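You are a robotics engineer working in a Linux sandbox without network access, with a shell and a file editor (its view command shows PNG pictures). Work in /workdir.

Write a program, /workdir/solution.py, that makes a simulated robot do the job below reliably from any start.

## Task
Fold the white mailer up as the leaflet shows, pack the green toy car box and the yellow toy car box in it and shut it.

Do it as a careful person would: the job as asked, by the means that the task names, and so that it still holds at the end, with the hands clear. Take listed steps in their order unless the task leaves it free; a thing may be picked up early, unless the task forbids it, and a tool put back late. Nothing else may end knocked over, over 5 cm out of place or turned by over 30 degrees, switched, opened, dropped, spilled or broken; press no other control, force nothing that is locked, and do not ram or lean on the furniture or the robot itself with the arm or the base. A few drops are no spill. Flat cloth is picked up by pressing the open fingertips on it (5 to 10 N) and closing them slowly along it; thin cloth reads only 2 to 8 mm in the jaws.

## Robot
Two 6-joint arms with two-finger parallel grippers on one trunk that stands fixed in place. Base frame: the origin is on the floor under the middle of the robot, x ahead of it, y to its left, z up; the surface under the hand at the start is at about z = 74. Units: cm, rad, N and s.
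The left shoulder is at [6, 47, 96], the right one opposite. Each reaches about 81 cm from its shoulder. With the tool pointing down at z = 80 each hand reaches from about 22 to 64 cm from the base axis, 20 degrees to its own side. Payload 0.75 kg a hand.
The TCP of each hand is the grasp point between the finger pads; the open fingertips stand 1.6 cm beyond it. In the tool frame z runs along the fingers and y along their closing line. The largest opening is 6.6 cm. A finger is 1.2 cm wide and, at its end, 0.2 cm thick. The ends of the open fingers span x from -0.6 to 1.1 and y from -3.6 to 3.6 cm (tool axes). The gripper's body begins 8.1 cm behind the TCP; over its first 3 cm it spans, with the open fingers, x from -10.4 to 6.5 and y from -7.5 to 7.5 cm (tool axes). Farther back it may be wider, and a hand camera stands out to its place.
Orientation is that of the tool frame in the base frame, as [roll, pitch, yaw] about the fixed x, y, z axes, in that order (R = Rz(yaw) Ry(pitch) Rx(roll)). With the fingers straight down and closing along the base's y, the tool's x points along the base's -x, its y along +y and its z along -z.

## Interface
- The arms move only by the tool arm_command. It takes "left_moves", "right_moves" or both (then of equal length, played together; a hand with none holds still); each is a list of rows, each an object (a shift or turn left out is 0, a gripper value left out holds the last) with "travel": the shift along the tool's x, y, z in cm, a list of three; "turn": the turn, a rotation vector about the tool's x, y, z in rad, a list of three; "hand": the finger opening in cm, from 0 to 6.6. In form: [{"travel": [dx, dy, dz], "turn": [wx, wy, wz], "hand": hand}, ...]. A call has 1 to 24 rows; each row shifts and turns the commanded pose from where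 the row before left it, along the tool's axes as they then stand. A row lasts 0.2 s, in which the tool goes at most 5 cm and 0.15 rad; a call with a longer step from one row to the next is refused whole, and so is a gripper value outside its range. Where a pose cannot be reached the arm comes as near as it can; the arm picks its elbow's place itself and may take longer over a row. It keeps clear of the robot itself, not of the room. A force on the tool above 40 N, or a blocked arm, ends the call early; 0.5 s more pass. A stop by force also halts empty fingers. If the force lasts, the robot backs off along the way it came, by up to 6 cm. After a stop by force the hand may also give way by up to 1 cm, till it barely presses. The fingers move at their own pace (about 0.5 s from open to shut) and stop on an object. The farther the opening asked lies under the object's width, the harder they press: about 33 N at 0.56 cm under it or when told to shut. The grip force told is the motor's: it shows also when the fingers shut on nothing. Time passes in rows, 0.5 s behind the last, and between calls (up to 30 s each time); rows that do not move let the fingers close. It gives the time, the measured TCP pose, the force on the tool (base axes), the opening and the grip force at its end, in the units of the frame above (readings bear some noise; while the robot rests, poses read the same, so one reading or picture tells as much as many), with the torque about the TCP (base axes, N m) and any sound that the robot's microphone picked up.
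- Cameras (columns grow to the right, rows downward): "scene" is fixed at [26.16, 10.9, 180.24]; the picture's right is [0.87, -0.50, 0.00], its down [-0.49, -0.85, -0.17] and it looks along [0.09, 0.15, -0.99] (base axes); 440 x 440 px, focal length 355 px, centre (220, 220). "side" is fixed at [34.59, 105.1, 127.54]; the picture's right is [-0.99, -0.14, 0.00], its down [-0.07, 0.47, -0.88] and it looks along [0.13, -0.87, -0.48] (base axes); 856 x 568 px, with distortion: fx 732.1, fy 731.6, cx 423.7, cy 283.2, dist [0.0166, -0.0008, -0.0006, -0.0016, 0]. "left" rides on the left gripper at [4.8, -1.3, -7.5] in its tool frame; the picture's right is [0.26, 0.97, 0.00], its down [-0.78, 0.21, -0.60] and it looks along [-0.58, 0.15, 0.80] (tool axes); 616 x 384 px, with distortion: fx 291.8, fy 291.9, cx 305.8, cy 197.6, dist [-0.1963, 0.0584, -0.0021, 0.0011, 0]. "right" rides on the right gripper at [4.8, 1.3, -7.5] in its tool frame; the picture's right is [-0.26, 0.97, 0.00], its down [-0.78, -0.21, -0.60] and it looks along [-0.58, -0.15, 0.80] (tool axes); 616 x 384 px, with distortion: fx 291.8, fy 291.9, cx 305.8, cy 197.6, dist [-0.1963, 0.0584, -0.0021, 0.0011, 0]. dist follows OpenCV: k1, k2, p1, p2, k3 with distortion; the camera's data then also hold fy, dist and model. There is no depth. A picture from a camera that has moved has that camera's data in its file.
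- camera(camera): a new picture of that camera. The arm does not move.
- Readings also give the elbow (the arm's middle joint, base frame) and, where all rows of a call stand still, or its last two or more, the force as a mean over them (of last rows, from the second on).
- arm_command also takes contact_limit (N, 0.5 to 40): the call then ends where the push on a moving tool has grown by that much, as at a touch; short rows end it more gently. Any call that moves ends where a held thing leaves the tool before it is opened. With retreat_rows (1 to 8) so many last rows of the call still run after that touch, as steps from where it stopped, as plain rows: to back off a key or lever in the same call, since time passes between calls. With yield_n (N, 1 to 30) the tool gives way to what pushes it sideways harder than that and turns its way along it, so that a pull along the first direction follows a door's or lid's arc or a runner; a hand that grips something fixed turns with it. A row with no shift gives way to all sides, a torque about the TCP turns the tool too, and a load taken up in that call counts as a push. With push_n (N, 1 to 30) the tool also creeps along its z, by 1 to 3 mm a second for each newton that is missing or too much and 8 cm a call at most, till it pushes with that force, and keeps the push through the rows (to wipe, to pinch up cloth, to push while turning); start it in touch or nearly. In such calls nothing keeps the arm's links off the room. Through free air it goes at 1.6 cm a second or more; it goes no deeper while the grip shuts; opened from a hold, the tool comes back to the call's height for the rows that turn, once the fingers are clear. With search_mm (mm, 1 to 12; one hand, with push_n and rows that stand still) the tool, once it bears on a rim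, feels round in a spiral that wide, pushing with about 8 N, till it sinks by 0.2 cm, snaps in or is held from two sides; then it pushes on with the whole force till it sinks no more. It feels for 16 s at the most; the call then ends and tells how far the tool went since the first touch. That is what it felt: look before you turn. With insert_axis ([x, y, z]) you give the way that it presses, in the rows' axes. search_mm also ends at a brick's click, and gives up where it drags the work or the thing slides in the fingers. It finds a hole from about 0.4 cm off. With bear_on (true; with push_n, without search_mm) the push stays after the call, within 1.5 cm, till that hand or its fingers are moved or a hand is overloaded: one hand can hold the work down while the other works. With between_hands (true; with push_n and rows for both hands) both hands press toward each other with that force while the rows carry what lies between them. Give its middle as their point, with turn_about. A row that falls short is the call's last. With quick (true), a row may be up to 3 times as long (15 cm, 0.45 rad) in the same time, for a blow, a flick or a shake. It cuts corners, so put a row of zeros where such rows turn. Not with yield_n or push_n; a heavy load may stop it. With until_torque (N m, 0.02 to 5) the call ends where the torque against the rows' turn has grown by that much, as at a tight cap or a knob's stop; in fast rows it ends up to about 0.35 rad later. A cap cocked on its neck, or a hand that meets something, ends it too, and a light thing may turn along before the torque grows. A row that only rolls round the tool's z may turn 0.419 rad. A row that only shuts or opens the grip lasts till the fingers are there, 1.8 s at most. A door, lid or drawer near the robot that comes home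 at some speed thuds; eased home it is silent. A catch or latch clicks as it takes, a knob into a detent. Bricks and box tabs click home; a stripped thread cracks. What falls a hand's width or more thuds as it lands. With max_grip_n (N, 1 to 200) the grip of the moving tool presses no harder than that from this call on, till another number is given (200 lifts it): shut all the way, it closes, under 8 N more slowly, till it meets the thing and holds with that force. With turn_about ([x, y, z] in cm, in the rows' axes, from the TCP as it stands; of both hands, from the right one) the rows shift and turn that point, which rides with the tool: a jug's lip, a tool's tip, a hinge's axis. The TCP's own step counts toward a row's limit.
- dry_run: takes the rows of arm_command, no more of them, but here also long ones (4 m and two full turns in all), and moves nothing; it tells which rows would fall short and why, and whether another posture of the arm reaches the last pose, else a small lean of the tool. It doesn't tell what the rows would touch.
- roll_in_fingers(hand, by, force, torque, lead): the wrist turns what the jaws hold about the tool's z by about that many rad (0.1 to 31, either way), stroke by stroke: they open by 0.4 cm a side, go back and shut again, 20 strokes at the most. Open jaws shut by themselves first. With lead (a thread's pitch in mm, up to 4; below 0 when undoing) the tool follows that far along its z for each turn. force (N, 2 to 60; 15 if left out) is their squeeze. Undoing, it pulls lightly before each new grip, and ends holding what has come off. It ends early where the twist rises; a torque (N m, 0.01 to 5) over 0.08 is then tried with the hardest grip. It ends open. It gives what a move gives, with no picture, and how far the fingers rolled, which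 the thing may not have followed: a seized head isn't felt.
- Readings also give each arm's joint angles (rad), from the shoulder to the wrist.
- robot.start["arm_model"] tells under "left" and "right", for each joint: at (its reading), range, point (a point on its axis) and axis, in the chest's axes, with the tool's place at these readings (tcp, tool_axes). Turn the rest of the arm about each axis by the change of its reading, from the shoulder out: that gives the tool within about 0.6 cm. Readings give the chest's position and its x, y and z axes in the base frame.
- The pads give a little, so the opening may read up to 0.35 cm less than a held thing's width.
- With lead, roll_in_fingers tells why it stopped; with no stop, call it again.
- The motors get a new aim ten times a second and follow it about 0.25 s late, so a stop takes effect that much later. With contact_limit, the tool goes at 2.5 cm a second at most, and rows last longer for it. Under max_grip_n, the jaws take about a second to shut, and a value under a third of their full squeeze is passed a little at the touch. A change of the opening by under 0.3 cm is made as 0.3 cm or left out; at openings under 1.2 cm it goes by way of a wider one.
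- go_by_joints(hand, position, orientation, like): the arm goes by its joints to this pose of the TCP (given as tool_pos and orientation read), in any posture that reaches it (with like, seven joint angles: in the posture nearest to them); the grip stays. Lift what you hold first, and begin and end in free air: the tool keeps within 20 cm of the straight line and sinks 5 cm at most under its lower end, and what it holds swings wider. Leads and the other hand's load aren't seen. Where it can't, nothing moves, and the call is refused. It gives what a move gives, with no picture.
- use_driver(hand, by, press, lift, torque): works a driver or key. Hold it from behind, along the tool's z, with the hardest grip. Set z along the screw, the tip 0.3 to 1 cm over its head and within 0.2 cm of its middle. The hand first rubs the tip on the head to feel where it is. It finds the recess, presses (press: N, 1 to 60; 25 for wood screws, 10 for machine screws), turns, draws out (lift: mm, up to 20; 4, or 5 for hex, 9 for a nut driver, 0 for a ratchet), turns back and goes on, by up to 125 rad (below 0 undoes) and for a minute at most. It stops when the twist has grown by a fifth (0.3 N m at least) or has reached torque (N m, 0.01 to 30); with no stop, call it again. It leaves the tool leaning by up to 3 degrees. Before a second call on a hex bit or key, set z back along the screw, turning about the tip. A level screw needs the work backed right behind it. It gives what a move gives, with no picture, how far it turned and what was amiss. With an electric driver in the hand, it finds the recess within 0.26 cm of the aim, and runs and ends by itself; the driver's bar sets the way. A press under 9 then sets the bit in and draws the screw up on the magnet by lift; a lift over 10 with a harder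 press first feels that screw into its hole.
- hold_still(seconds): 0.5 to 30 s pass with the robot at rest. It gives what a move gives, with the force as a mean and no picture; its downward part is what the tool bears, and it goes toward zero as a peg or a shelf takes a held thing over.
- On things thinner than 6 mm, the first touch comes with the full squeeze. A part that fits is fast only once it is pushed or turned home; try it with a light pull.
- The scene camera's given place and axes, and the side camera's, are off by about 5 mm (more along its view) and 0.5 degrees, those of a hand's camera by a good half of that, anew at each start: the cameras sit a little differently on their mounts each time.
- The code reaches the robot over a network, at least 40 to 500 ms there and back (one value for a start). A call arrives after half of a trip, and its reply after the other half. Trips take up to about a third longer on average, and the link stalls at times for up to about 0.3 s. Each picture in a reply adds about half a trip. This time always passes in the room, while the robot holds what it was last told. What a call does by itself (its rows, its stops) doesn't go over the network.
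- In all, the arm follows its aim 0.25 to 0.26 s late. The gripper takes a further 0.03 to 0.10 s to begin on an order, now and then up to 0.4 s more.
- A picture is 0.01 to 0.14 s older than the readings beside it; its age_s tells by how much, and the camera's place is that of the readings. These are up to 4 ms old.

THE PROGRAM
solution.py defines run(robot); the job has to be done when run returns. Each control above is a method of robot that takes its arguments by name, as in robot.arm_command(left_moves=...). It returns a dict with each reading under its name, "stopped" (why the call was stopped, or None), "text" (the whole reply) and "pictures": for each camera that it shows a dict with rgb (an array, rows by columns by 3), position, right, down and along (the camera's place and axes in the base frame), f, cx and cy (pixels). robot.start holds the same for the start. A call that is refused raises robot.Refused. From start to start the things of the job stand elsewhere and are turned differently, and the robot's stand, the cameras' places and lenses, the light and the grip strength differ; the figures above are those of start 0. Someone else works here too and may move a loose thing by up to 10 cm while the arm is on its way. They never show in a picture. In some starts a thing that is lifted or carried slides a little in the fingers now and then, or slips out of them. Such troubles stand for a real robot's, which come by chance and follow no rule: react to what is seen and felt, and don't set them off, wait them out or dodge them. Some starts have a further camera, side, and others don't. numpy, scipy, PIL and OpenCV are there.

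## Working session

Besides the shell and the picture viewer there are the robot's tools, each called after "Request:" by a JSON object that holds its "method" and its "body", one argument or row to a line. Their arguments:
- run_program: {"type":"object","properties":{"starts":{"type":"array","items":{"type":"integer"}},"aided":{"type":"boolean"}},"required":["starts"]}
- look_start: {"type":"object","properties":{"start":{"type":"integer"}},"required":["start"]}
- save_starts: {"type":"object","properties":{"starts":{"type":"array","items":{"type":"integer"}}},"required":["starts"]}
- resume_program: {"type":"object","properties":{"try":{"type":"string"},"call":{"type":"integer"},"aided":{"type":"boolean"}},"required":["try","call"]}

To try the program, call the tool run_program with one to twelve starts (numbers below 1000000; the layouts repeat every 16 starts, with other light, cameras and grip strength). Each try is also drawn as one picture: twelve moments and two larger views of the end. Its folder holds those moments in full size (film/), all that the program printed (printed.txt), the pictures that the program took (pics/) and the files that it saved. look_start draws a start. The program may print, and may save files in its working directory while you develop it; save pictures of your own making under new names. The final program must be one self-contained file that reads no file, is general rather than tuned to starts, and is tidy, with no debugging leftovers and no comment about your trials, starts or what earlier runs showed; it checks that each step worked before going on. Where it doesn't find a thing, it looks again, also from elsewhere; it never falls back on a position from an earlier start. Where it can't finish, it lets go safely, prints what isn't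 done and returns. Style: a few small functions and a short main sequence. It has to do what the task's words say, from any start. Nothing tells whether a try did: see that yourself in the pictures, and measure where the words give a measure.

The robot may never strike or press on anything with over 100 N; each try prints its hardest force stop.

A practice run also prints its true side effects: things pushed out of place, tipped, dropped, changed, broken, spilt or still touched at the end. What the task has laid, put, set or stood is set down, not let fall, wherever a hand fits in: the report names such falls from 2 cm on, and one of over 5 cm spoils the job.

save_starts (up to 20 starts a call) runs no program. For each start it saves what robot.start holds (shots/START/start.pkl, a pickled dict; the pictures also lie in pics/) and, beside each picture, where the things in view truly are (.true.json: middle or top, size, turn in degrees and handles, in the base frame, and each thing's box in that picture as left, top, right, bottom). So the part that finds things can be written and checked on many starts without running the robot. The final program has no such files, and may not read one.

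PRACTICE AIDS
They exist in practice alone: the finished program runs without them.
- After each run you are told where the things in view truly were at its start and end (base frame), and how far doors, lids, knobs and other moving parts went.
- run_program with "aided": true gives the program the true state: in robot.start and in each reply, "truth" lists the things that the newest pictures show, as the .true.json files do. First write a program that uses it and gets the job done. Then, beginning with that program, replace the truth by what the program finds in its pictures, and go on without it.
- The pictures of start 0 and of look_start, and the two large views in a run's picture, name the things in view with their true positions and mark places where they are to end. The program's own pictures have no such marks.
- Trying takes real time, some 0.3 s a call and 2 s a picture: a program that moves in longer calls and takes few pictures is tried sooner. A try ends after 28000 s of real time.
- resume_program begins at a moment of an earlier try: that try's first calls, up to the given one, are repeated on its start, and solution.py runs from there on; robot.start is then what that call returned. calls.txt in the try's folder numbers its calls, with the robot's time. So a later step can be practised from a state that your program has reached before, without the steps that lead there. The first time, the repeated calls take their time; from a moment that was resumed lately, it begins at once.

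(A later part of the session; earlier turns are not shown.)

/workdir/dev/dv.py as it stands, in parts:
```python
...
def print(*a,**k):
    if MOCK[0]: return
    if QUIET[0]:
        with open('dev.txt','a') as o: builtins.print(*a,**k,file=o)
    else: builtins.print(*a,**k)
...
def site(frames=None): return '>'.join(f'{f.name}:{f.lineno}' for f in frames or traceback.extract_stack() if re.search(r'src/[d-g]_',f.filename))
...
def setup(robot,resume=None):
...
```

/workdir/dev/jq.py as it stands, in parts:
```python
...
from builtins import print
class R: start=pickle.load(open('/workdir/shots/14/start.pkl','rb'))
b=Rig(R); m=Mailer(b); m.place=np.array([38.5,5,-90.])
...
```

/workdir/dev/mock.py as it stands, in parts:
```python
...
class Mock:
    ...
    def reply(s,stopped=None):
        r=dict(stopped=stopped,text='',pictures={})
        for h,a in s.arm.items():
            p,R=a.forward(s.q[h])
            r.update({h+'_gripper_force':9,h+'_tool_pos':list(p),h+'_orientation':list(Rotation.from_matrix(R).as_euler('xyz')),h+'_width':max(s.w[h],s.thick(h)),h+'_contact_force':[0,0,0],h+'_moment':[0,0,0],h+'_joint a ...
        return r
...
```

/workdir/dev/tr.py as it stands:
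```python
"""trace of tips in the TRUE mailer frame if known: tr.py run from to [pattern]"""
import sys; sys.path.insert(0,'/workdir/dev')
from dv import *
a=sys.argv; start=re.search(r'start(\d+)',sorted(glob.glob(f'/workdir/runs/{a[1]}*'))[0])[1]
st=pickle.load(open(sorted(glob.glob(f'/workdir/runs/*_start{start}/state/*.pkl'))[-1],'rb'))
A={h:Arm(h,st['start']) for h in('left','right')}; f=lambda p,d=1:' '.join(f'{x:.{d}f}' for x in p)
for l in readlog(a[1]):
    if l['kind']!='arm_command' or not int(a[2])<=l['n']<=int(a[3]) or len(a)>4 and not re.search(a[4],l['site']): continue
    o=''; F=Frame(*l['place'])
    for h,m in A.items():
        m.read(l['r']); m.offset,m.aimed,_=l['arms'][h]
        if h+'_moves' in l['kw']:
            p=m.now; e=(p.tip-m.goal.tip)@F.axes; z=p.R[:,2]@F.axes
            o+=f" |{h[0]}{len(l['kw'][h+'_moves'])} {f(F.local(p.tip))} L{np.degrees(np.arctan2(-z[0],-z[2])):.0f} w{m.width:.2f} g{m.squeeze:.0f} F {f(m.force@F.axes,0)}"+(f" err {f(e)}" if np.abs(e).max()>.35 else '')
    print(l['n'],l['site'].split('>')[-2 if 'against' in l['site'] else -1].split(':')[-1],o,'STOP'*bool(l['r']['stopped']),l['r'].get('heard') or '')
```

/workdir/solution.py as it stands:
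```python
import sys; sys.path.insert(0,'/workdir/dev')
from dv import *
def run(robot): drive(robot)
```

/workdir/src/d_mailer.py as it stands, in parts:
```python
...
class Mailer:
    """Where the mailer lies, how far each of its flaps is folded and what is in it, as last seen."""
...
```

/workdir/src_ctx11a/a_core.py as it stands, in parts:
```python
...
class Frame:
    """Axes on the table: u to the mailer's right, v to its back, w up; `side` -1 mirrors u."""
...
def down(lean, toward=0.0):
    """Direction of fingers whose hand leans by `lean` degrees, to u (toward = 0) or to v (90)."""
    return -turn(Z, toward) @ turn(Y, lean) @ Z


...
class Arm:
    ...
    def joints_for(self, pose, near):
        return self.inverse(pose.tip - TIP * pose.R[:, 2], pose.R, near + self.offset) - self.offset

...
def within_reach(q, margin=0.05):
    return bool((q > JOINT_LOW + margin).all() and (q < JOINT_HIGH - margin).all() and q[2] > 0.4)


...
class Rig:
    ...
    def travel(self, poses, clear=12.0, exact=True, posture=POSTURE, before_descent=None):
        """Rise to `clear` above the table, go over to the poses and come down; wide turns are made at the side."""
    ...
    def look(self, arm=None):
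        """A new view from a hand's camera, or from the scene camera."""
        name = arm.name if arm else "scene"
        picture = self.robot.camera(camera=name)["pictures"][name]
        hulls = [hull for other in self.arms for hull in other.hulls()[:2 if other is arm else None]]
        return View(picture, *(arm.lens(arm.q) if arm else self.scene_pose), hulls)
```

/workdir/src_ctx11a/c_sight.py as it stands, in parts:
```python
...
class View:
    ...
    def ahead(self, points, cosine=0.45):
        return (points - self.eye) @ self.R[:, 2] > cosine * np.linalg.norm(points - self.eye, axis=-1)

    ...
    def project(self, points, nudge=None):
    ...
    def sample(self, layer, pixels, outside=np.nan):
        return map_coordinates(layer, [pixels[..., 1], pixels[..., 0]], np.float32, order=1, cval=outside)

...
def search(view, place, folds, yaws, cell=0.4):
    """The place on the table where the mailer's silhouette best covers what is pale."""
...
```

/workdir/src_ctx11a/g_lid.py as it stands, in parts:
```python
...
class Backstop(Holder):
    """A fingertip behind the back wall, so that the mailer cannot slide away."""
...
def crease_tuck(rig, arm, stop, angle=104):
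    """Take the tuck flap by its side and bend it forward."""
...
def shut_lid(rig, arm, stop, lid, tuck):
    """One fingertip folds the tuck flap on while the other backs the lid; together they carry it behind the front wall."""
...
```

View /workdir/view/a.png

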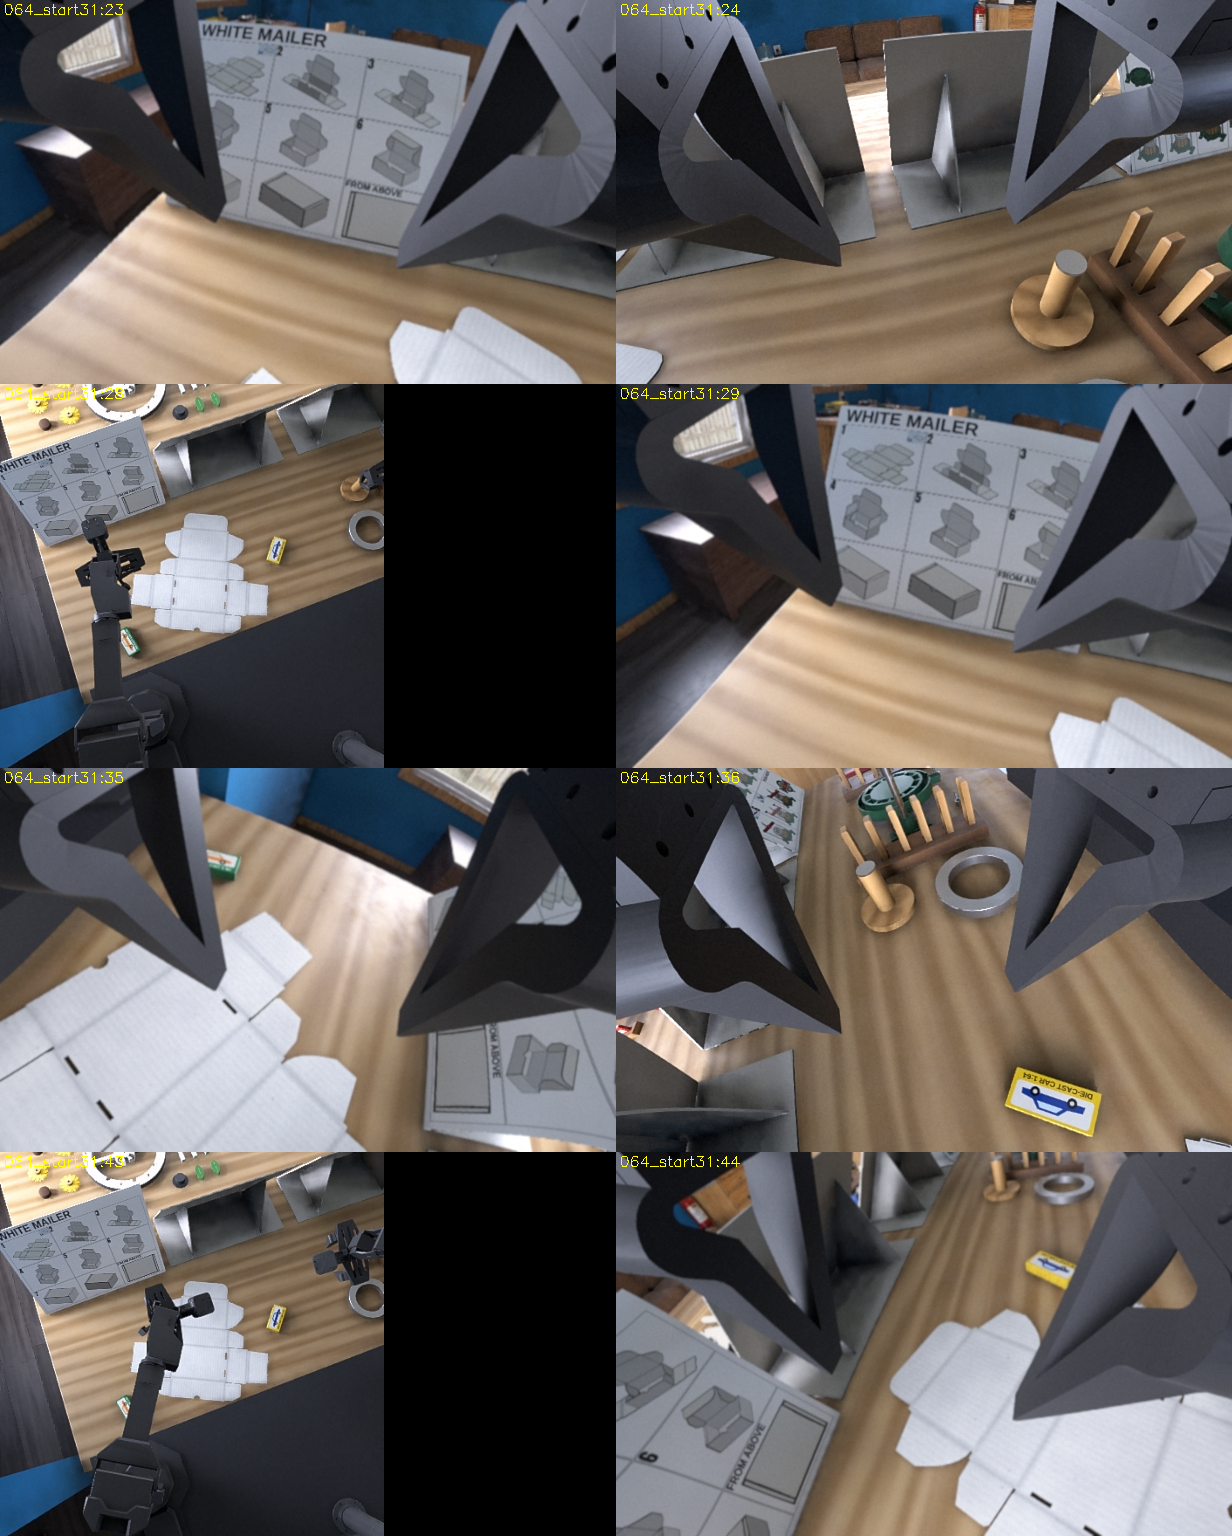

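```bash
cd /workdir; python dev/pic.py 064_start31:22 064_start31:34 064_start31:51 064_start31:52 2>&1 | tail -3; cat dev/mock.py | head -120
```

```text
"""Offline check of a solution.py: reach, joint limits, table, platform and hand-hand clearance."""
import sys,os,pickle,itertools; sys.path.insert(0,'/workdir/dev')
from dv import *
from builtins import print
import dv
def box(x,y,z): return np.array(list(itertools.product(x,y,z)),float)
def parts(h,w):
    g=w/2; P=[]
    for s in(1,-1):
        P.append(np.vstack([box((-.55,.6),(s*g,s*(g+.2)),(1.6,)),box((-2.9,2.9),(s*(g+.4),s*(g+2.7)),(-4.7,)),box((-2,2),(s*(g+.6),s*(g+2.7)),(-7.7,))]))
    P.append(np.vstack([box((-1.8,1.8),(-7.5,7.5),(-7.7,-10.4)),box((-3.2,3.2),(-1.5,1.5),(-10.4,))]))
    s=-1 if h=='left' else 1
    P.append(np.vstack([box((4.2,6.5),(s*.2,s*2.5),(-7.2,-9.6)),box((2,),(0,),(-9,))]))
    P.append(np.vstack([box((-10.4,-6),(-2.3,2.3),(-9.5,-14)),box((-2,),(-1,1),(-13,))]))
    P.append(box((-2.6,2.6),(-2.8,2.8),(-10.4,-22.5)))
    return P
def dist(A,B):
    v=A.mean(0)-B.mean(0)
    if v@v>900: return 9.
    for i in range(60):
        s=A[np.argmin(A@v)]-B[np.argmax(B@v)]; d=v-s
        if d@d<1e-9 or v@v<1e-4 or v@d<1e-3*(v@v): break
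        v=v-d*min(1,v@d/(d@d))
    return np.linalg.norm(v)
def plat(P):
    return min(dist(P,box((-5,16.9),(y-10,y+10),(70,83))) for y in [P[:,1].mean()])
NAMES=['f','f','rail','cam','d405','body','arm']
def cards(F,folds):
    C={}
    for n,(R,t) in place_panels(folds).items():
        if folds.get(n,0) is None or n=='base' or n in folds.get('skip',()): continue
        P=np.array([[u,v,w] for u,v in PANELS[n].outline for w in(0,CARD)])@R.T+t
        if P[:,2].max()>0.5: C[''.join(w[0] for w in n.split())+('g' if 'wing' in n else '')]=F(P)
    return C
import traceback
def where(): return site()[-60:]
class Refused(Exception): pass
CARDS=[int(os.environ.get('CARDS',0))]
class Mock:
    Refused=Refused
    def __init__(s,start,state=None):
        s.start=start; s.arm={h:Arm(h,start) for h in('left','right')}; s.n=0
        if state:
            for h,a in s.arm.items(): a.__dict__.update(state[h])
            s.n=state['n']
        s.c={h:a.command.copy() for h,a in s.arm.items()}; s.q={h:a.q.copy() for h,a in s.arm.items()}; s.w={h:a.width for h,a in s.arm.items()}; s.rig=None; s.rows=0
    def world(s,h):
        a=s.arm[h]; q=s.q[h]+(getattr(s.rig,h).offset if s.rig else 0)
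        p,R=a.forward(q); P=[x@R.T+p for x in parts(h,s.w[h])]
        pl=chain(q)[2]@a.mirror; e,w=pl[2],pl[3]; d=(e-w)/30; cube=box((-2.2,2.2),(-2.2,2.2),(-2.2,2.2))
        P.append(np.vstack([cube+w+d*2,cube*1.2+w+d*10,cube*.8+e]))
        return P
    def thick(s,h):
        w=site()
        return .9 if 'close_side' in w else .18 if 'take_' in w or '__init__' in w or 'crease_tuck' in w else 0
    def reply(s,stopped=None):
        r=dict(stopped=stopped,text='',pictures={})
        for h,a in s.arm.items():
            p,R=a.forward(s.q[h])
            r.update({h+'_gripper_force':9,h+'_tool_pos':list(p),h+'_orientation':list(Rotation.from_matrix(R).as_euler('xyz')),h+'_width':max(s.w[h],s.thick(h)),h+'_contact_force':[0,0,0],h+'_moment':[0,0,0],h+'_joint angles':np.insert(s.q[h],2,0)})
        return r
    def arm_command(s,left_moves=None,right_moves=None,**kw):
        M={h:m for h,m in(('left',left_moves),('right',right_moves)) if m}; worst={}; hits={}; s.n+=1
        def note(k,v):
            if k not in worst or v<worst[k]: worst[k]=v
        for i in range(len(next(iter(M.values())))):
            s.rows+=1
            for h,m in M.items():
                a=s.arm[h]; p,R=a.forward(s.c[h]); row=dict(travel=[0,0,0],turn=[0,0,0])|m[i]
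                note(h[0]+' step',min(5-np.linalg.norm(row['travel']),(.15-np.linalg.norm(row['turn']))*10))
                q=a.inverse(p+R@row['travel'],R@spin(row['turn']),s.c[h]); s.w[h]=row.get('hand',s.w[h])
                m_=np.minimum(q-JOINT_LOW,JOINT_HIGH-q); note(h[0]+' joint%d'%m_.argmin(),m_.min()*10-0.3); note(h[0]+' sing',abs(q[4])*10-1.5); note(h[0]+' jump',0.5-np.abs(q-s.c[h]).max())
                s.c[h]=q; sag=a.lead(q,0*q,np.zeros(3)); f=a.lead(q,1+0*q,np.zeros(3))-sag
                s.q[h]=row.get('_q',s.q[h])
            W={h:s.world(h) for h in s.c}
            for h in M:
                note(h[0]+' table',min(x[:,2].min() for x in W[h][2:])-74.3-0.7)
                note(h[0]+' plat',min(plat(x) for x in W[h])-1.5)
            if CARDS[0] and s.rig and s.m.angle('back wall')>40:
                C=cards(s.m.frame,s.m.folds)
                for h in M:
                    for nm,x in zip(NAMES,W[h]):
                        for cn,c in C.items():
                            if nm!='f' or CARDS[0]>1:
                                d=dist(x,c)
                                if d<0.9: hits.setdefault(f'{h[0]}.{nm}-{cn}',[]).append((i,d))
            note('hands',min(dist(a,b) for a in W['left'] for b in W['right'])-2.0)
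        bad={k:round(float(v),1) for k,v in worst.items() if v<0}
        if bad: print(s.tag,s.n,where(),'** MOCK',bad)
        if hits: print(s.tag,s.n,where(),'** MOCK card',' '.join(f"{k}[{v[0][0]}-{v[-1][0]}]{min(d for _,d in v):.1f}" for k,v in hits.items()),'of',i+1)
        return s.reply()
    def hold_still(s,**kw): s.n+=1; return s.reply()
    def camera(s,camera): s.n+=1; return dict(stopped=None,truth=[],pictures={camera:s.start['pictures'].get(camera)})
def simulate(start,seed=0):
    M=Mock(pickle.load(open(f'/workdir/shots/{start}/start.pkl','rb'))); M.tag=f'[{start}]'
    rs=np.random.RandomState(seed*100+start); T={}
    for f in glob.glob(f'/workdir/shots/{start}/pics/*.true.json'): T.update({t['name']:t for t in json.load(open(f))['things'] if 'centre' in t})
    W={k:np.array([*T[n]['centre'][:2],T[n]['yaw']],float) for k,n in dict(m='white mailer',green='green toy car box',yellow='yellow toy car box').items()}
    if seed:
        for k in('green','yellow'): W[k]+=rs.uniform(-1,1,3)*[6,6,8]; W[k][0]=np.clip(W[k][0],24,58)
    def locate(s,*a): dv.stand_clear(s.rig); s.place=W['m']
    dv.Mailer.locate=locate; dv.Mailer.confirm=lambda s:None; dv.sight_blank=lambda *a:True; dv.Rig.look=lambda s,arm=None:namedtuple('V','R eye')(0,0)
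    def adjust(rig,S):
        for a in rig.arms: a.offset=np.radians(np.clip(rs.randn(6)*[1.5,1,1.5,2.5,2.5,2.5],-5,5))*bool(seed)
    dv.adjust=adjust
    def measure(s,views,expected,scans):
        W['m']=s.place=s.place+rs.uniform(-1,1,3)*[.4,.5,2]*bool(seed)+[(.4 if len(scans)>1 and 'lid' not in scans[0][0] else 0)*bool(seed),0,0]
        s.folds={**s.folds,**expected}
        if 'front wall' in expected: s.folds['front wall']=84
        if any('ear' in k for k in expected): s.folds.update({'front wall':rs.uniform(62,80),'back wall':rs.uniform(58,75)})
        if any('outer' in k and v>80 for k,v in expected.items()): s.folds.update({'front wall':88,'back wall':88})
    dv.Mailer.measure=measure
    def drag(m,goal): O['drag_blank'](m,goal); W['m']=m.place=goal+rs.uniform(-1,1,3)*[.6,1.4,2.4]*bool(seed)
    dv.drag_blank=drag
    dv.find_car=lambda v,c,floor=0:(M.__dict__.update(colour=c),W[c] if floor<1 else np.r_[min(M.rig.arms,key=lambda a:abs(a.now.tip[1]-5)).now.tip[:2],0])[1]; dv.holds_car=lambda a:True
    def set_down(rig,arm,frame,*a): O['set_down'](rig,arm,frame,*a); W[M.colour]=np.array(frame[:3])
    dv.set_down=set_down; dv.paint_inside=lambda v,c,F:9*(np.linalg.norm(W[c][:2]-F.place[:2])<6)
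    def nearer(rig,arm,place): O['draw_nearer'](rig,arm,place); W[M.colour][:2]+=8*unit(arm.home[:2]-place[:2])
    dv.draw_nearer=nearer
    def back(rig):
```

View /workdir/view/a.png

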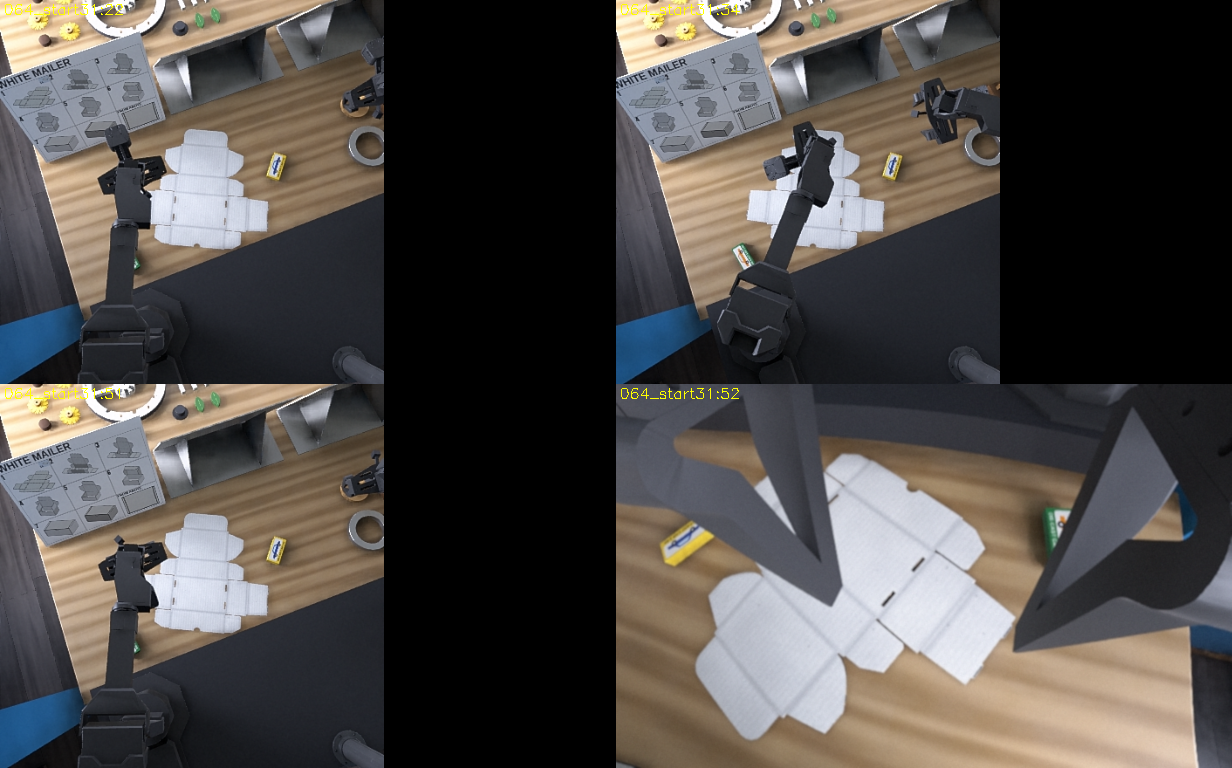

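```bash
cd /workdir; cat > dev/cover.py <<'E'
import sys; sys.path.insert(0,'/workdir/dev')
from pic import *
import itertools
st=pickle.load(open(f'/workdir/shots/{sys.argv[1] if len(sys.argv)>1 else 15}/start.pkl','rb'))
class R:
    start=st
    def camera(s,camera): return {'pictures':{camera:st['pictures'][camera]}}
b=Rig(R())
xs,ys=np.arange(22,61,2.),np.arange(-32,63,2.)
G=np.array([[x,y,0] for x in xs for y in ys])
ring=np.array([[4.7*np.cos(a),3.5*np.sin(a),TABLE+1.5] for a in np.radians(np.arange(0,360,30))]+[[0,0,TABLE+1.5]])
P=G[:,None]+ring
def cov(u,v,cam,grip,lean=18):
    ok=True
    for a in b.arms:
        pose=Frame(*WORK,a.side).pose([u,v,24],down(lean,-90),cam,grip); a.q=a.joints_for(pose,POSTURE); a.width=grip; ok&=within_reach(a.q,0.15) and a.q[4]>0.2
    if not ok: return None
    out=[]
    for a in (None,*b.arms):
        V=b.look(a); vis=(V.sample(V.hidden,V.project(P),1)==0)&V.ahead(P,0.55)
        if a: vis&=(np.linalg.norm(P-V.eye,axis=-1)<55)
        out.append(vis.all(1))
    return np.array(out)
def showmap(c):
    for row in c.reshape(len(xs),len(ys))[::-1,::-1]: print(''.join('.' if v==0 else str(min(v,9)) for v in row))
if __name__=='__main__':
    old=[(31,6,-Y,OPEN),(36,6,-Y,OPEN),(16,6,-X,OPEN),(24,6,X,OPEN),(31,6,Y,OPEN)]
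    showmap(sum(cov(*o).sum(0) for o in old))
    names=dict(X=X,Y=Y,x=-X,y=-Y); C={}
    for u,v,c,g in itertools.product((8,12,16,24,31,36,44,50),(-6,0,6,12),names,(0,OPEN)):
        r=cov(u,v,names[c],g)
        if r is not None: C[u,v,c,g]=r.sum(0)
    pickle.dump(C,open('/tmp/C.pkl','wb'))
    for umin in (16,):
      tot=C[31,6,'y',OPEN]*0
      for k in range(4):
        best=max((k for k in C if k[0]>=umin),key=lambda k:(1-0.25**(tot+C[k])).sum()); tot=tot+C[best]; print(best,(tot>0).mean(),(tot>1).mean())
      showmap(tot)
E
python dev/cover.py
```

```text
221122222233354545566566678999996554455553312222
321233222233335556667779999999999876676673332222
333344333223335577778889999999998977777755322222
333343333334446677888776899999888656678855433333
333433333334446677666767899999888665666655433333
333333333333443566666767899999988665666644323333
332333343333333556666767899999888665666643322223
323443221123335556664546788999977553446643322222
222221111113335556655556666555555545445643332221
...111111122345446545565555555554435444562232211
...111111222444445655565555555554445444553222111
...1111122213444455556665555555554555544443222.1
...111122122444555556666555555555555555444332211
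...112212224455555666666555555555566655554433311
...121122225555666766666655555555666665655543331
....1122234555666676666665555555566666665555433.
....1133344555666667666665555555566666766555541.
...11333344556666667666655555555556666766655511.
...113334456666666677665555555555556677666651111
..1133344466666666677555555555555555577666611111
(50, 0, 'X', 6.6) 0.9416666666666667 0.3072916666666667
(50, -6, 'x', 6.6) 0.9760416666666667 0.9552083333333333
(31, 6, 'x', 0) 0.996875 0.9635416666666666
(50, 6, 'y', 0) 0.9989583333333333 0.98125
455444556555655665555444444444444444455556511222
355555556655566666554444444444444444445565552222
446555555666666666544444444444444444444565556333
446555555566655555554444444444444444445544445633
336555554455555555554444444444444444445544445522
334644444445555555555444444444444444455544445552
323544444445556555555444444444444444455544455554
223544444445556555555544444444444444555544455554
223444444445556555555544444444444444555554455554
133344444445566555555544444444444444555554455554
233354433334556655555544444444444444555555554443
223354433334555544555554444444444444555544544443
223454333335555544444454444444444445444444554443
223454333445555554444444444444444444444445555544
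234445344445555554444444444444444444444445555554
334445444445555554444444444444444444444445555551
234445444455555554444444444444444444444445555511
234446544455555544444444444444444444444444555111
334446544455555444444444444444444444444444451111
3344555444555544444444444444444444444444444.1111
```

```bash
cd /workdir; python - <<'E'
import sys; sys.path.insert(0,'dev'); sys.argv=['x']
from cover import *
C=pickle.load(open('/tmp/C.pkl','rb'))
K=[k for k in C if k[1]==6 and k[0]>=16]
for g in (0,1):
  tot=C[31,6,'y',OPEN]*0
  for k in range(4):
    best=max((k for k in K if g==0 or k[3]==OPEN),key=lambda k:(1-0.25**(tot+C[k])).sum()); tot=tot+C[best]; print(best,(tot>0).mean(),(tot>1).mean())
  showmap(tot)
for k in sorted(K,key=lambda k:-(C[k]>0).mean())[:14]: print(k,round((C[k]>0).mean(),2))
E
```

```text
(50, 6, 'X', 6.6) 0.9520833333333333 0.2375
(50, 6, 'x', 6.6) 0.9833333333333333 0.95
(36, 6, 'x', 6.6) 0.9947916666666666 0.9708333333333333
(31, 6, 'x', 0) 0.9989583333333333 0.9885416666666667
224433345665655555554444444444444444445555411223
123433345565555555554444444444444444445554441223
122433444565555555555444444444444444455554444223
223544444455555555555444444444444444455544444423
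223454444456555555555544444444444444555544444433
223454444446555555555544444444444444555544434453
223354444446556555555544444444444444555544444454
223354433335446555555544444444444444555544453343
223455433335545444555554444444444444555543343443
233454233345555444444454444444444445444443344443
144344223445655544444444444444444444444444444443
323334322445665544444444444444444444444444545543
223334323446665544444444444444444444444444555553
223334433556665554444444444444444444444445556655
223345454556666554444444444444444444444445566665
223345554556666554444444444444444444444445566662
223344554566666554444444444444444444444445566622
223445544566665544444444444444444444444444556222
223445444566655444444444444444444444444444451222
2244444445655544444444444444444444444444444.1112
(50, 6, 'X', 6.6) 0.9520833333333333 0.2375
(50, 6, 'x', 6.6) 0.9833333333333333 0.95
(36, 6, 'x', 6.6) 0.9947916666666666 0.9708333333333333
(31, 6, 'x', 6.6) 0.9979166666666667 0.9822916666666667
224433344565655555554444444444444444445555411223
123433344465555555554444444444444444445554441223
232433444565555555555444444444444444455554444223
334655555555555555555444444444444444455544444423
334565555556555555555544444444444444555544444433
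334565555556555555555544444444444444555544434453
334465555556556555555544444444444444555544444455
334465544445446555555544444444444444555544453344
334566544445545444555554444444444444555543343444
344565333355555444444454444444444445444443344444
255454223445655544444444444444444444444444444443
434334322445665544444444444444444444444444545543
323334323445665544444444444444444444444444555553
223334433555665554444444444444444444444445556644
223345454555666554444444444444444444444445566654
223345554555666554444444444444444444444445566651
223344554555666554444444444444444444444445566611
223445544555665544444444444444444444444444556211
223445444555655444444444444444444444444444451211
2244444445545544444444444444444444444444444.11.1
(50, 6, 'y', 0) 0.97
(50, 6, 'y', 6.6) 0.97
(50, 6, 'x', 6.6) 0.97
(50, 6, 'x', 0) 0.96
(50, 6, 'X', 6.6) 0.95
(44, 6, 'y', 0) 0.95
(44, 6, 'y', 6.6) 0.95
(44, 6, 'x', 6.6) 0.95
(50, 6, 'X', 0) 0.94
(44, 6, 'x', 0) 0.92
(44, 6, 'X', 6.6) 0.9
(36, 6, 'x', 6.6) 0.9
(44, 6, 'X', 0) 0.89
(36, 6, 'y', 6.6) 0.87
```

```bash
cd /workdir; python - <<'E'
import sys; sys.path.insert(0,'dev'); sys.argv=['x']
from cover import *
L=[(50,6,-Y,OPEN),(50,6,-X,OPEN),(33,6,-X,OPEN),(24,6,X,OPEN),(50,6,X,OPEN)]
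showmap(sum(cov(*o).sum(0) for o in L))
E
sed -i 's/^LOOKOUTS = .*/LOOKOUTS = (50, [-Y]), (50, [-X]), (33, [-X]), (24, [X])/' src/f_pack.py
python dev/tr.py 064_start13 636 725 | cut -c1-190 | head -90; cat dev/reach.py
```

```text
456655544556555666677666677777777665567666611122
345655554556666777776666677777777655557777652233
334655556666766677667666777777777755566677555333
335766666666655566667666777777777655566666444633
335676665555555566666767777777777665666666444522
334665555555555566666767777777777665666666444552
323465555555565556666767777777777665666665445555
223465544444455556665656666777766554556665444444
224566544444454445666666666555566655556654334444
234566333444554445545575555555555546444554434444
255555333345555445655555555555555555444554454444
444445433355555445655555555555555555554544454444
334445433445555555655555555555555555555544455444
334445434445566655655555555555555555555654555553
334445554446666655655555555555555555555655655554
33444655445666665565555555555555555555565566555.
33444555455666665555555555555555555555555566651.
33445554455666655555555555555555555555555556611.
33445544555666555555555555555555555555555555111.
3344444555566555555555555555555555555555555..11.
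640 220  |l2 -25.6 -1.1 15.9 L-20 w6.59 g0 F 0 -1 -3  
641 220  |l3 -24.9 -2.6 14.0 L-20 w6.59 g0 F 0 5 -1  
642 220  |l24 -24.5 -3.4 13.6 L-37 w6.59 g0 F 0 1 2  
643 220  |l8 -24.5 -2.9 14.0 L-42 w6.59 g0 F -0 1 2  
644 220  |l18 -13.3 5.2 19.0 L-42 w6.59 g0 F -4 -7 -1  
646 220  |l1 -13.0 5.3 19.0 L-42 w6.59 g0 F -3 -5 1  
647 221  |l12 -1.3 5.5 15.5 L-42 w1.50 g0 F -4 -6 0  
648 222  |l1 -1.3 5.5 15.4 L-42 w0.17 g33 F -6 -7 2  
649 226  |l2 -1.2 6.1 15.4 L-42 w0.19 g33 F -4 -6 7  
650 232  |l2 -1.7 6.7 15.5 L-42 w0.17 g33 F 4 8 -2 err -0.2 0.5 0.3  
651 233  |l1 -1.7 6.7 15.5 L-42 w4.48 g0 F -1 -1 -0 err -0.2 0.5 0.3  
652 234  |l6 -15.9 6.4 19.0 L-42 w4.48 g0 F 2 6 -2  
653 59  |l15 -24.7 -1.2 13.9 L-42 w4.48 g0 F 2 5 -2  
654 59  |l24 -24.9 -1.5 13.6 L-25 w6.57 g0 F -1 -1 -4  
655 59  |l8 -24.8 -1.0 14.0 L-20 w6.57 g0 F -0 -0 -2  
656 59  |l3 -25.7 0.5 12.0 L-20 w6.57 g0 F -1 -6 0 |r3 20.0 0.6 11.9 L20 w6.59 g0 F -4 3 -2  
660 220  |l2 -25.4 -0.6 15.8 L-20 w6.57 g0 F 0 -0 -4  
661 220  |l3 -24.8 -2.3 14.0 L-20 w6.57 g0 F 1 5 0  
662 220  |l24 -24.4 -3.2 13.6 L-37 w6.57 g0 F 1 0 2  
663 220  |l8 -24.4 -2.6 14.0 L-42 w6.57 g0 F 0 1 3  
664 220  |l17 -13.2 5.3 19.1 L-42 w6.57 g0 F -4 -6 0  
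666 220  |l1 -13.0 5.4 19.0 L-42 w6.57 g0 F 0 2 1  
667 221  |l12 -1.3 5.5 15.4 L-42 w1.48 g0 F -5 -6 -0  
668 222  |l1 -1.3 5.5 15.4 L-42 w0.17 g33 F -4 -4 2  
669 226  |l2 -1.2 6.1 15.4 L-42 w0.19 g33 F -5 -5 7  
670 232  |l2 -1.7 6.8 15.4 L-42 w0.17 g33 F 6 8 0 err -0.2 0.6 0.2  
671 233  |l1 -1.7 6.8 15.4 L-42 w4.48 g0 F -1 -1 0 err -0.2 0.6 0.2  
672 234  |l6 -15.8 6.4 18.8 L-42 w4.48 g0 F 3 7 -2  
673 59  |l15 -24.7 -1.2 13.7 L-42 w4.48 g0 F 2 5 -1  
674 59  |l24 -24.9 -1.5 13.5 L-25 w6.59 g0 F -0 1 -4  
675 59  |l8 -24.9 -0.8 13.9 L-20 w6.59 g0 F 0 0 -4 err 0.1 0.4 -0.1  
676 59  |l3 -25.8 0.7 11.9 L-20 w6.59 g0 F -1 -5 0 |r3 20.2 0.2 12.0 L20 w6.59 g0 F -4 5 -2  
680 220  |l2 -25.4 -1.0 15.8 L-20 w6.59 g0 F 1 -0 -3  
681 220  |l3 -24.8 -2.6 13.9 L-20 w6.59 g0 F 1 5 -0  
682 220  |l24 -24.3 -3.4 13.6 L-37 w6.59 g0 F 1 1 1  
683 220  |l8 -24.4 -2.9 14.0 L-42 w6.59 g0 F 1 0 3  
684 220  |l18 -13.1 5.2 19.2 L-42 w6.59 g0 F -3 -6 0  
686 220  |l1 -13.0 5.3 18.8 L-42 w6.59 g0 F 2 4 2  
687 220  |l1 -13.0 5.2 18.9 L-42 w6.59 g0 F -1 -1 -3  
688 221  |l12 -1.2 5.5 15.7 L-42 w1.48 g0 F -4 -4 1 err 0.3 0.2 0.5  
689 222  |l1 -1.2 5.4 15.7 L-42 w0.21 g33 F -2 -4 0 err 0.3 0.2 0.5  
690 226  |l2 -1.2 6.0 15.6 L-42 w0.21 g33 F -5 -6 7 err 0.3 -0.2 0.5  
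691 232  |l3 -1.7 6.7 15.7 L-42 w0.21 g33 F 6 8 -1 err -0.2 0.5 0.5  
692 233  |l1 -1.8 6.5 15.7 L-42 w4.50 g0 F -1 -1 -1 err -0.3 0.3 0.5  
693 234  |l6 -15.9 6.3 19.0 L-42 w4.50 g0 F 2 6 -1  
694 59  |l15 -24.7 -1.3 14.0 L-42 w4.50 g0 F 2 6 -1  
695 59  |l24 -25.0 -1.7 13.7 L-25 w6.59 g0 F -1 0 -4  
696 59  |l8 -25.0 -1.1 14.0 L-20 w6.59 g0 F 0 -0 -4  
697 59  |l3 -25.8 0.5 12.1 L-20 w6.59 g0 F -1 -5 0 |r3 19.9 0.8 12.1 L20 w6.59 g0 F 4 -4 0  
701 220  |l2 -25.3 -1.0 15.9 L-20 w6.59 g0 F 0 -1 -3  
702 220  |l3 -24.8 -2.5 14.0 L-20 w6.59 g0 F 2 4 1  
703 220  |l24 -24.3 -3.3 13.7 L-37 w6.59 g0 F 1 1 3  
704 220  |l8 -24.4 -2.7 14.0 L-43 w6.59 g0 F 0 -1 2  
705 220  |l17 -13.4 5.3 19.1 L-42 w6.59 g0 F -3 -5 0 err -0.4 0.1 0.1  
707 220  |l1 -13.0 5.4 19.0 L-42 w6.59 g0 F -4 -6 0  
708 221  |l12 -1.2 5.4 15.4 L-42 w1.50 g0 F -5 -6 0  
709 222  |l1 -1.2 5.4 15.4 L-42 w0.17 g33 F -4 -4 1  
710 226  |l2 -1.2 6.1 15.4 L-42 w0.19 g33 F -4 -7 7  
711 232  |l2 -1.6 6.6 15.4 L-42 w0.17 g33 F 5 7 -2 err -0.1 0.4 0.3  
712 233  |l1 -1.6 6.6 15.4 L-42 w4.48 g0 F -1 -2 0 err -0.1 0.4 0.3  
713 234  |l6 -15.7 6.4 18.9 L-42 w4.48 g0 F 3 6 -1  
714 59  |l15 -24.5 -1.2 13.8 L-42 w4.48 g0 F 2 7 -2 err 0.5 0.0 -0.2  
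715 59  |l24 -24.8 -1.5 13.5 L-25 w6.57 g0 F 0 0 -3  
716 59  |l8 -24.8 -1.0 14.0 L-20 w6.57 g0 F -1 -1 -4  
717 59  |l3 -25.6 0.6 12.0 L-20 w6.57 g0 F -1 -5 1 err 0.4 0.1 -0.0 |r3 20.1 0.5 11.9 L20 w6.59 g0 F -4 5 -3  
721   |r1 20.4 -1.2 11.9 L20 w6.59 g0 F -3 5 -1  
722   |r7 22.8 -1.4 21.5 L20 w6.59 g0 F -1 -0 -3  
723   |l1 -25.4 -0.5 12.0 L-20 w6.57 g0 F -2 -5 0  
724   |l7 -27.9 -0.7 21.3 L-20 w6.57 g0 F 1 -1 -4  
725 59  |l9 -25.9 -0.6 12.0 L-20 w6.57 g0 F 1 1 3 |r9 20.2 -1.1 12.0 L20 w6.59 g0 F 0 -0 2  
"""Monte-Carlo of joint margins per call site: reach.py seeds"""
import sys; sys.path.insert(0,'/workdir/dev')
import mock
from mock import *
R={}
def cmd(s,left_moves=None,right_moves=None,**kw):
    s.n+=1; w=None
    for h,m in(('left',left_moves),('right',right_moves)):
        for row in m or []:
            q=row.get('_q',s.q[h]); d=np.abs(q-s.q[h]).max(); s.q[h]=q; s.w[h]=row.get('hand',s.w[h]); mg=np.minimum(q-JOINT_LOW,JOINT_HIGH-q); mg[2]=min(mg[2],q[2]-.4)
            for k,v in(('q%d'%mg.argmin(),mg.min()-.12),('jump',.35-d)):
                if v<0:
                    w=w or '>'.join(f'{f.name}:{f.lineno}' for f in traceback.extract_stack() if re.search(r'src/[d-g]_',f.filename))
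                    R.setdefault((w,h[0],k),{}).setdefault(s.key,[]).append(v)
    return s.reply()
Mock.arm_command=cmd
for seed in eval(sys.argv[1]):
    Mock.key=seed; simulate(seed%16,seed)
for k,v in R.items(): print(*k,len(v),round(min(min(x) for x in v.values()),2))
```

```bash
cd /workdir; sed -n 120,170p dev/mock.py; cat dev/ed.py
```

```text
    def back(rig):
        e=sys.exc_info()
        if 'not picked' in str(e[1]): print(M.tag,'drawn'); return
        print(M.tag,M.n,'FAIL',e[1],site(traceback.extract_tb(e[2]))[-70:]); raise KeyboardInterrupt
    dv.back_off=back
    try: dv.drive(M)
    except KeyboardInterrupt: pass
    return M
O=dict(draw_nearer=dv.draw_nearer,drag_blank=dv.drag_blank,set_down=dv.set_down)
os.makedirs('/tmp/mock',exist_ok=True); os.chdir('/tmp/mock')
r0=dv.Arm.row; dv.Arm.row=lambda a,q,*k:dict(r0(a,q,*k),_q=q); dv.MOCK[0]=1
if __name__=='__main__':
    for k in eval(sys.argv[1]) if len(sys.argv)>1 else [14]: M=simulate(k,int(sys.argv[2]) if len(sys.argv)>2 else 0)
    print('mock done',M.n,'calls',M.rows,'rows')
def sub(f,a,b):
    f='/workdir/'+f; s=open(f).read(); assert s.count(a)==1,(f,a,s.count(a)); open(f,'w').write(s.replace(a,b))
def between(f,a,b,new):
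    f='/workdir/'+f; s=open(f).read(); i=s.index(a); j=s.index(b,i) if b else len(s); open(f,'w').write(s[:i]+new+s[j:])
```

```bash
cd /workdir; cat > dev/shutreach.py <<'E'
import sys; sys.path.insert(0,'/workdir/dev')
import mock
from mock import *
R={}
def cmd(s,left_moves=None,right_moves=None,**kw):
    s.n+=1; w=None
    for h,m in(('left',left_moves),('right',right_moves)):
        for row in m or []:
            q=row.get('_q',s.q[h]); s.q[h]=q; s.w[h]=row.get('hand',s.w[h]); mg=np.minimum(q-JOINT_LOW,JOINT_HIGH-q); mg[2]=min(mg[2],q[2]-.4)
            if mg.min()<0.1:
                w=w or '>'.join(f'{f.name}:{f.lineno}' for f in traceback.extract_stack() if re.search(r'src/[d-g]_',f.filename))
                R.setdefault((w,h[0],int(mg.argmin())),{}).setdefault(s.key,[]).append(mg.min())
    return s.reply()
Mock.arm_command=cmd
dv.Mailer.confirm=lambda s:None
offs=[]
for f in sorted(glob.glob('/workdir/runs/0[56]*/state/survey2.pkl'))[-24:]:
    st=pickle.load(open(f,'rb')); offs.append((st['left']['offset'],st['right']['offset']))
for x,y in ((37.2,2),(38.4,2),(39,2),(39.6,2),(38.4,0.5),(38.4,3.5),(39,3.5),(39,0.5),(35.8,2)):
    R.clear(); fails={}
    for k,(ol,orr) in enumerate(offs):
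        M=Mock(pickle.load(open('/workdir/shots/14/start.pkl','rb'))); Mock.key=k
        b,m=setup(M); b.left.offset,b.right.offset=ol,orr; m.place=np.array([x,y,-90.]); m.folds={'back wall':88,'front wall':88}
        try:
            b.travel({arm: Frame(*WORK, arm.side).pose([23, 0.5, 12], down(20), X, OPEN) for arm in b.arms}, clear=9, exact=False)
            stop=Backstop(m,b.left); crease_tuck(b,b.right,stop); shut_lid(b,b.right,stop,3,52)
        except Failure as e: s_=site(traceback.extract_tb(sys.exc_info()[2]))[-40:]; fails[s_]=fails.get(s_,0)+1
    print(x,y,'fails',fails,{k:(len(v),round(min(min(x) for x in v.values()),2)) for k,v in R.items()})
E
python dev/shutreach.py
```

```text
37.2 2 fails {} {}
38.4 2 fails {} {('shut_lid:92>leave:39', 'l', 1): (23, np.float64(0.08))}
39 2 fails {} {('__init__:32', 'l', 1): (15, np.float64(0.09)), ('shut_lid:92>leave:39', 'l', 1): (24, np.float64(0.06))}
39.6 2 fails {'shut_lid:92>leave:39': 24} {('__init__:32', 'l', 1): (24, np.float64(0.07)), ('__init__:33', 'l', 1): (20, np.float64(0.09)), ('crease_tuck:53>against:40', 'l', 1): (20, np.float64(0.09)), ('crease_tuck:56>against:40', 'l', 1): (20, np.float64(0.09)), ('shut_lid:85>against:40', 'l', 1): (20, np.float64(0.09)), ('shut_lid:86>against:40', 'l', 1): (20, np.float64(0.09)), ('shut_lid:88>against:40', 'l', 1): (20, np.float64(0.09))}
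38.4 0.5 fails {'shut_lid:92>leave:39': 3} {('__init__:32', 'l', 1): (24, np.float64(0.08)), ('shut_lid:92>leave:39', 'l', 1): (21, np.float64(0.05)), ('__init__:33', 'l', 1): (2, np.float64(0.1)), ('crease_tuck:53>against:40', 'l', 1): (2, np.float64(0.1)), ('crease_tuck:56>against:40', 'l', 1): (2, np.float64(0.1)), ('shut_lid:85>against:40', 'l', 1): (2, np.float64(0.1)), ('shut_lid:86>against:40', 'l', 1): (2, np.float64(0.1)), ('shut_lid:88>against:40', 'l', 1): (2, np.float64(0.1))}
38.4 3.5 fails {} {}
39 3.5 fails {} {('shut_lid:92>leave:39', 'l', 1): (16, np.float64(0.09))}
39 0.5 fails {'shut_lid:92>leave:39': 24} {('__init__:32', 'l', 1): (24, np.float64(0.05)), ('__init__:33', 'l', 1): (24, np.float64(0.08)), ('crease_tuck:53>against:40', 'l', 1): (24, np.float64(0.08)), ('crease_tuck:56>against:40', 'l', 1): (24, np.float64(0.08)), ('shut_lid:85>against:40', 'l', 1): (24, np.float64(0.08)), ('shut_lid:86>against:40', 'l', 1): (24, np.float64(0.08)), ('shut_lid:88>against:40', 'l', 1): (24, np.float64(0.08))}
35.8 2 fails {} {}
```

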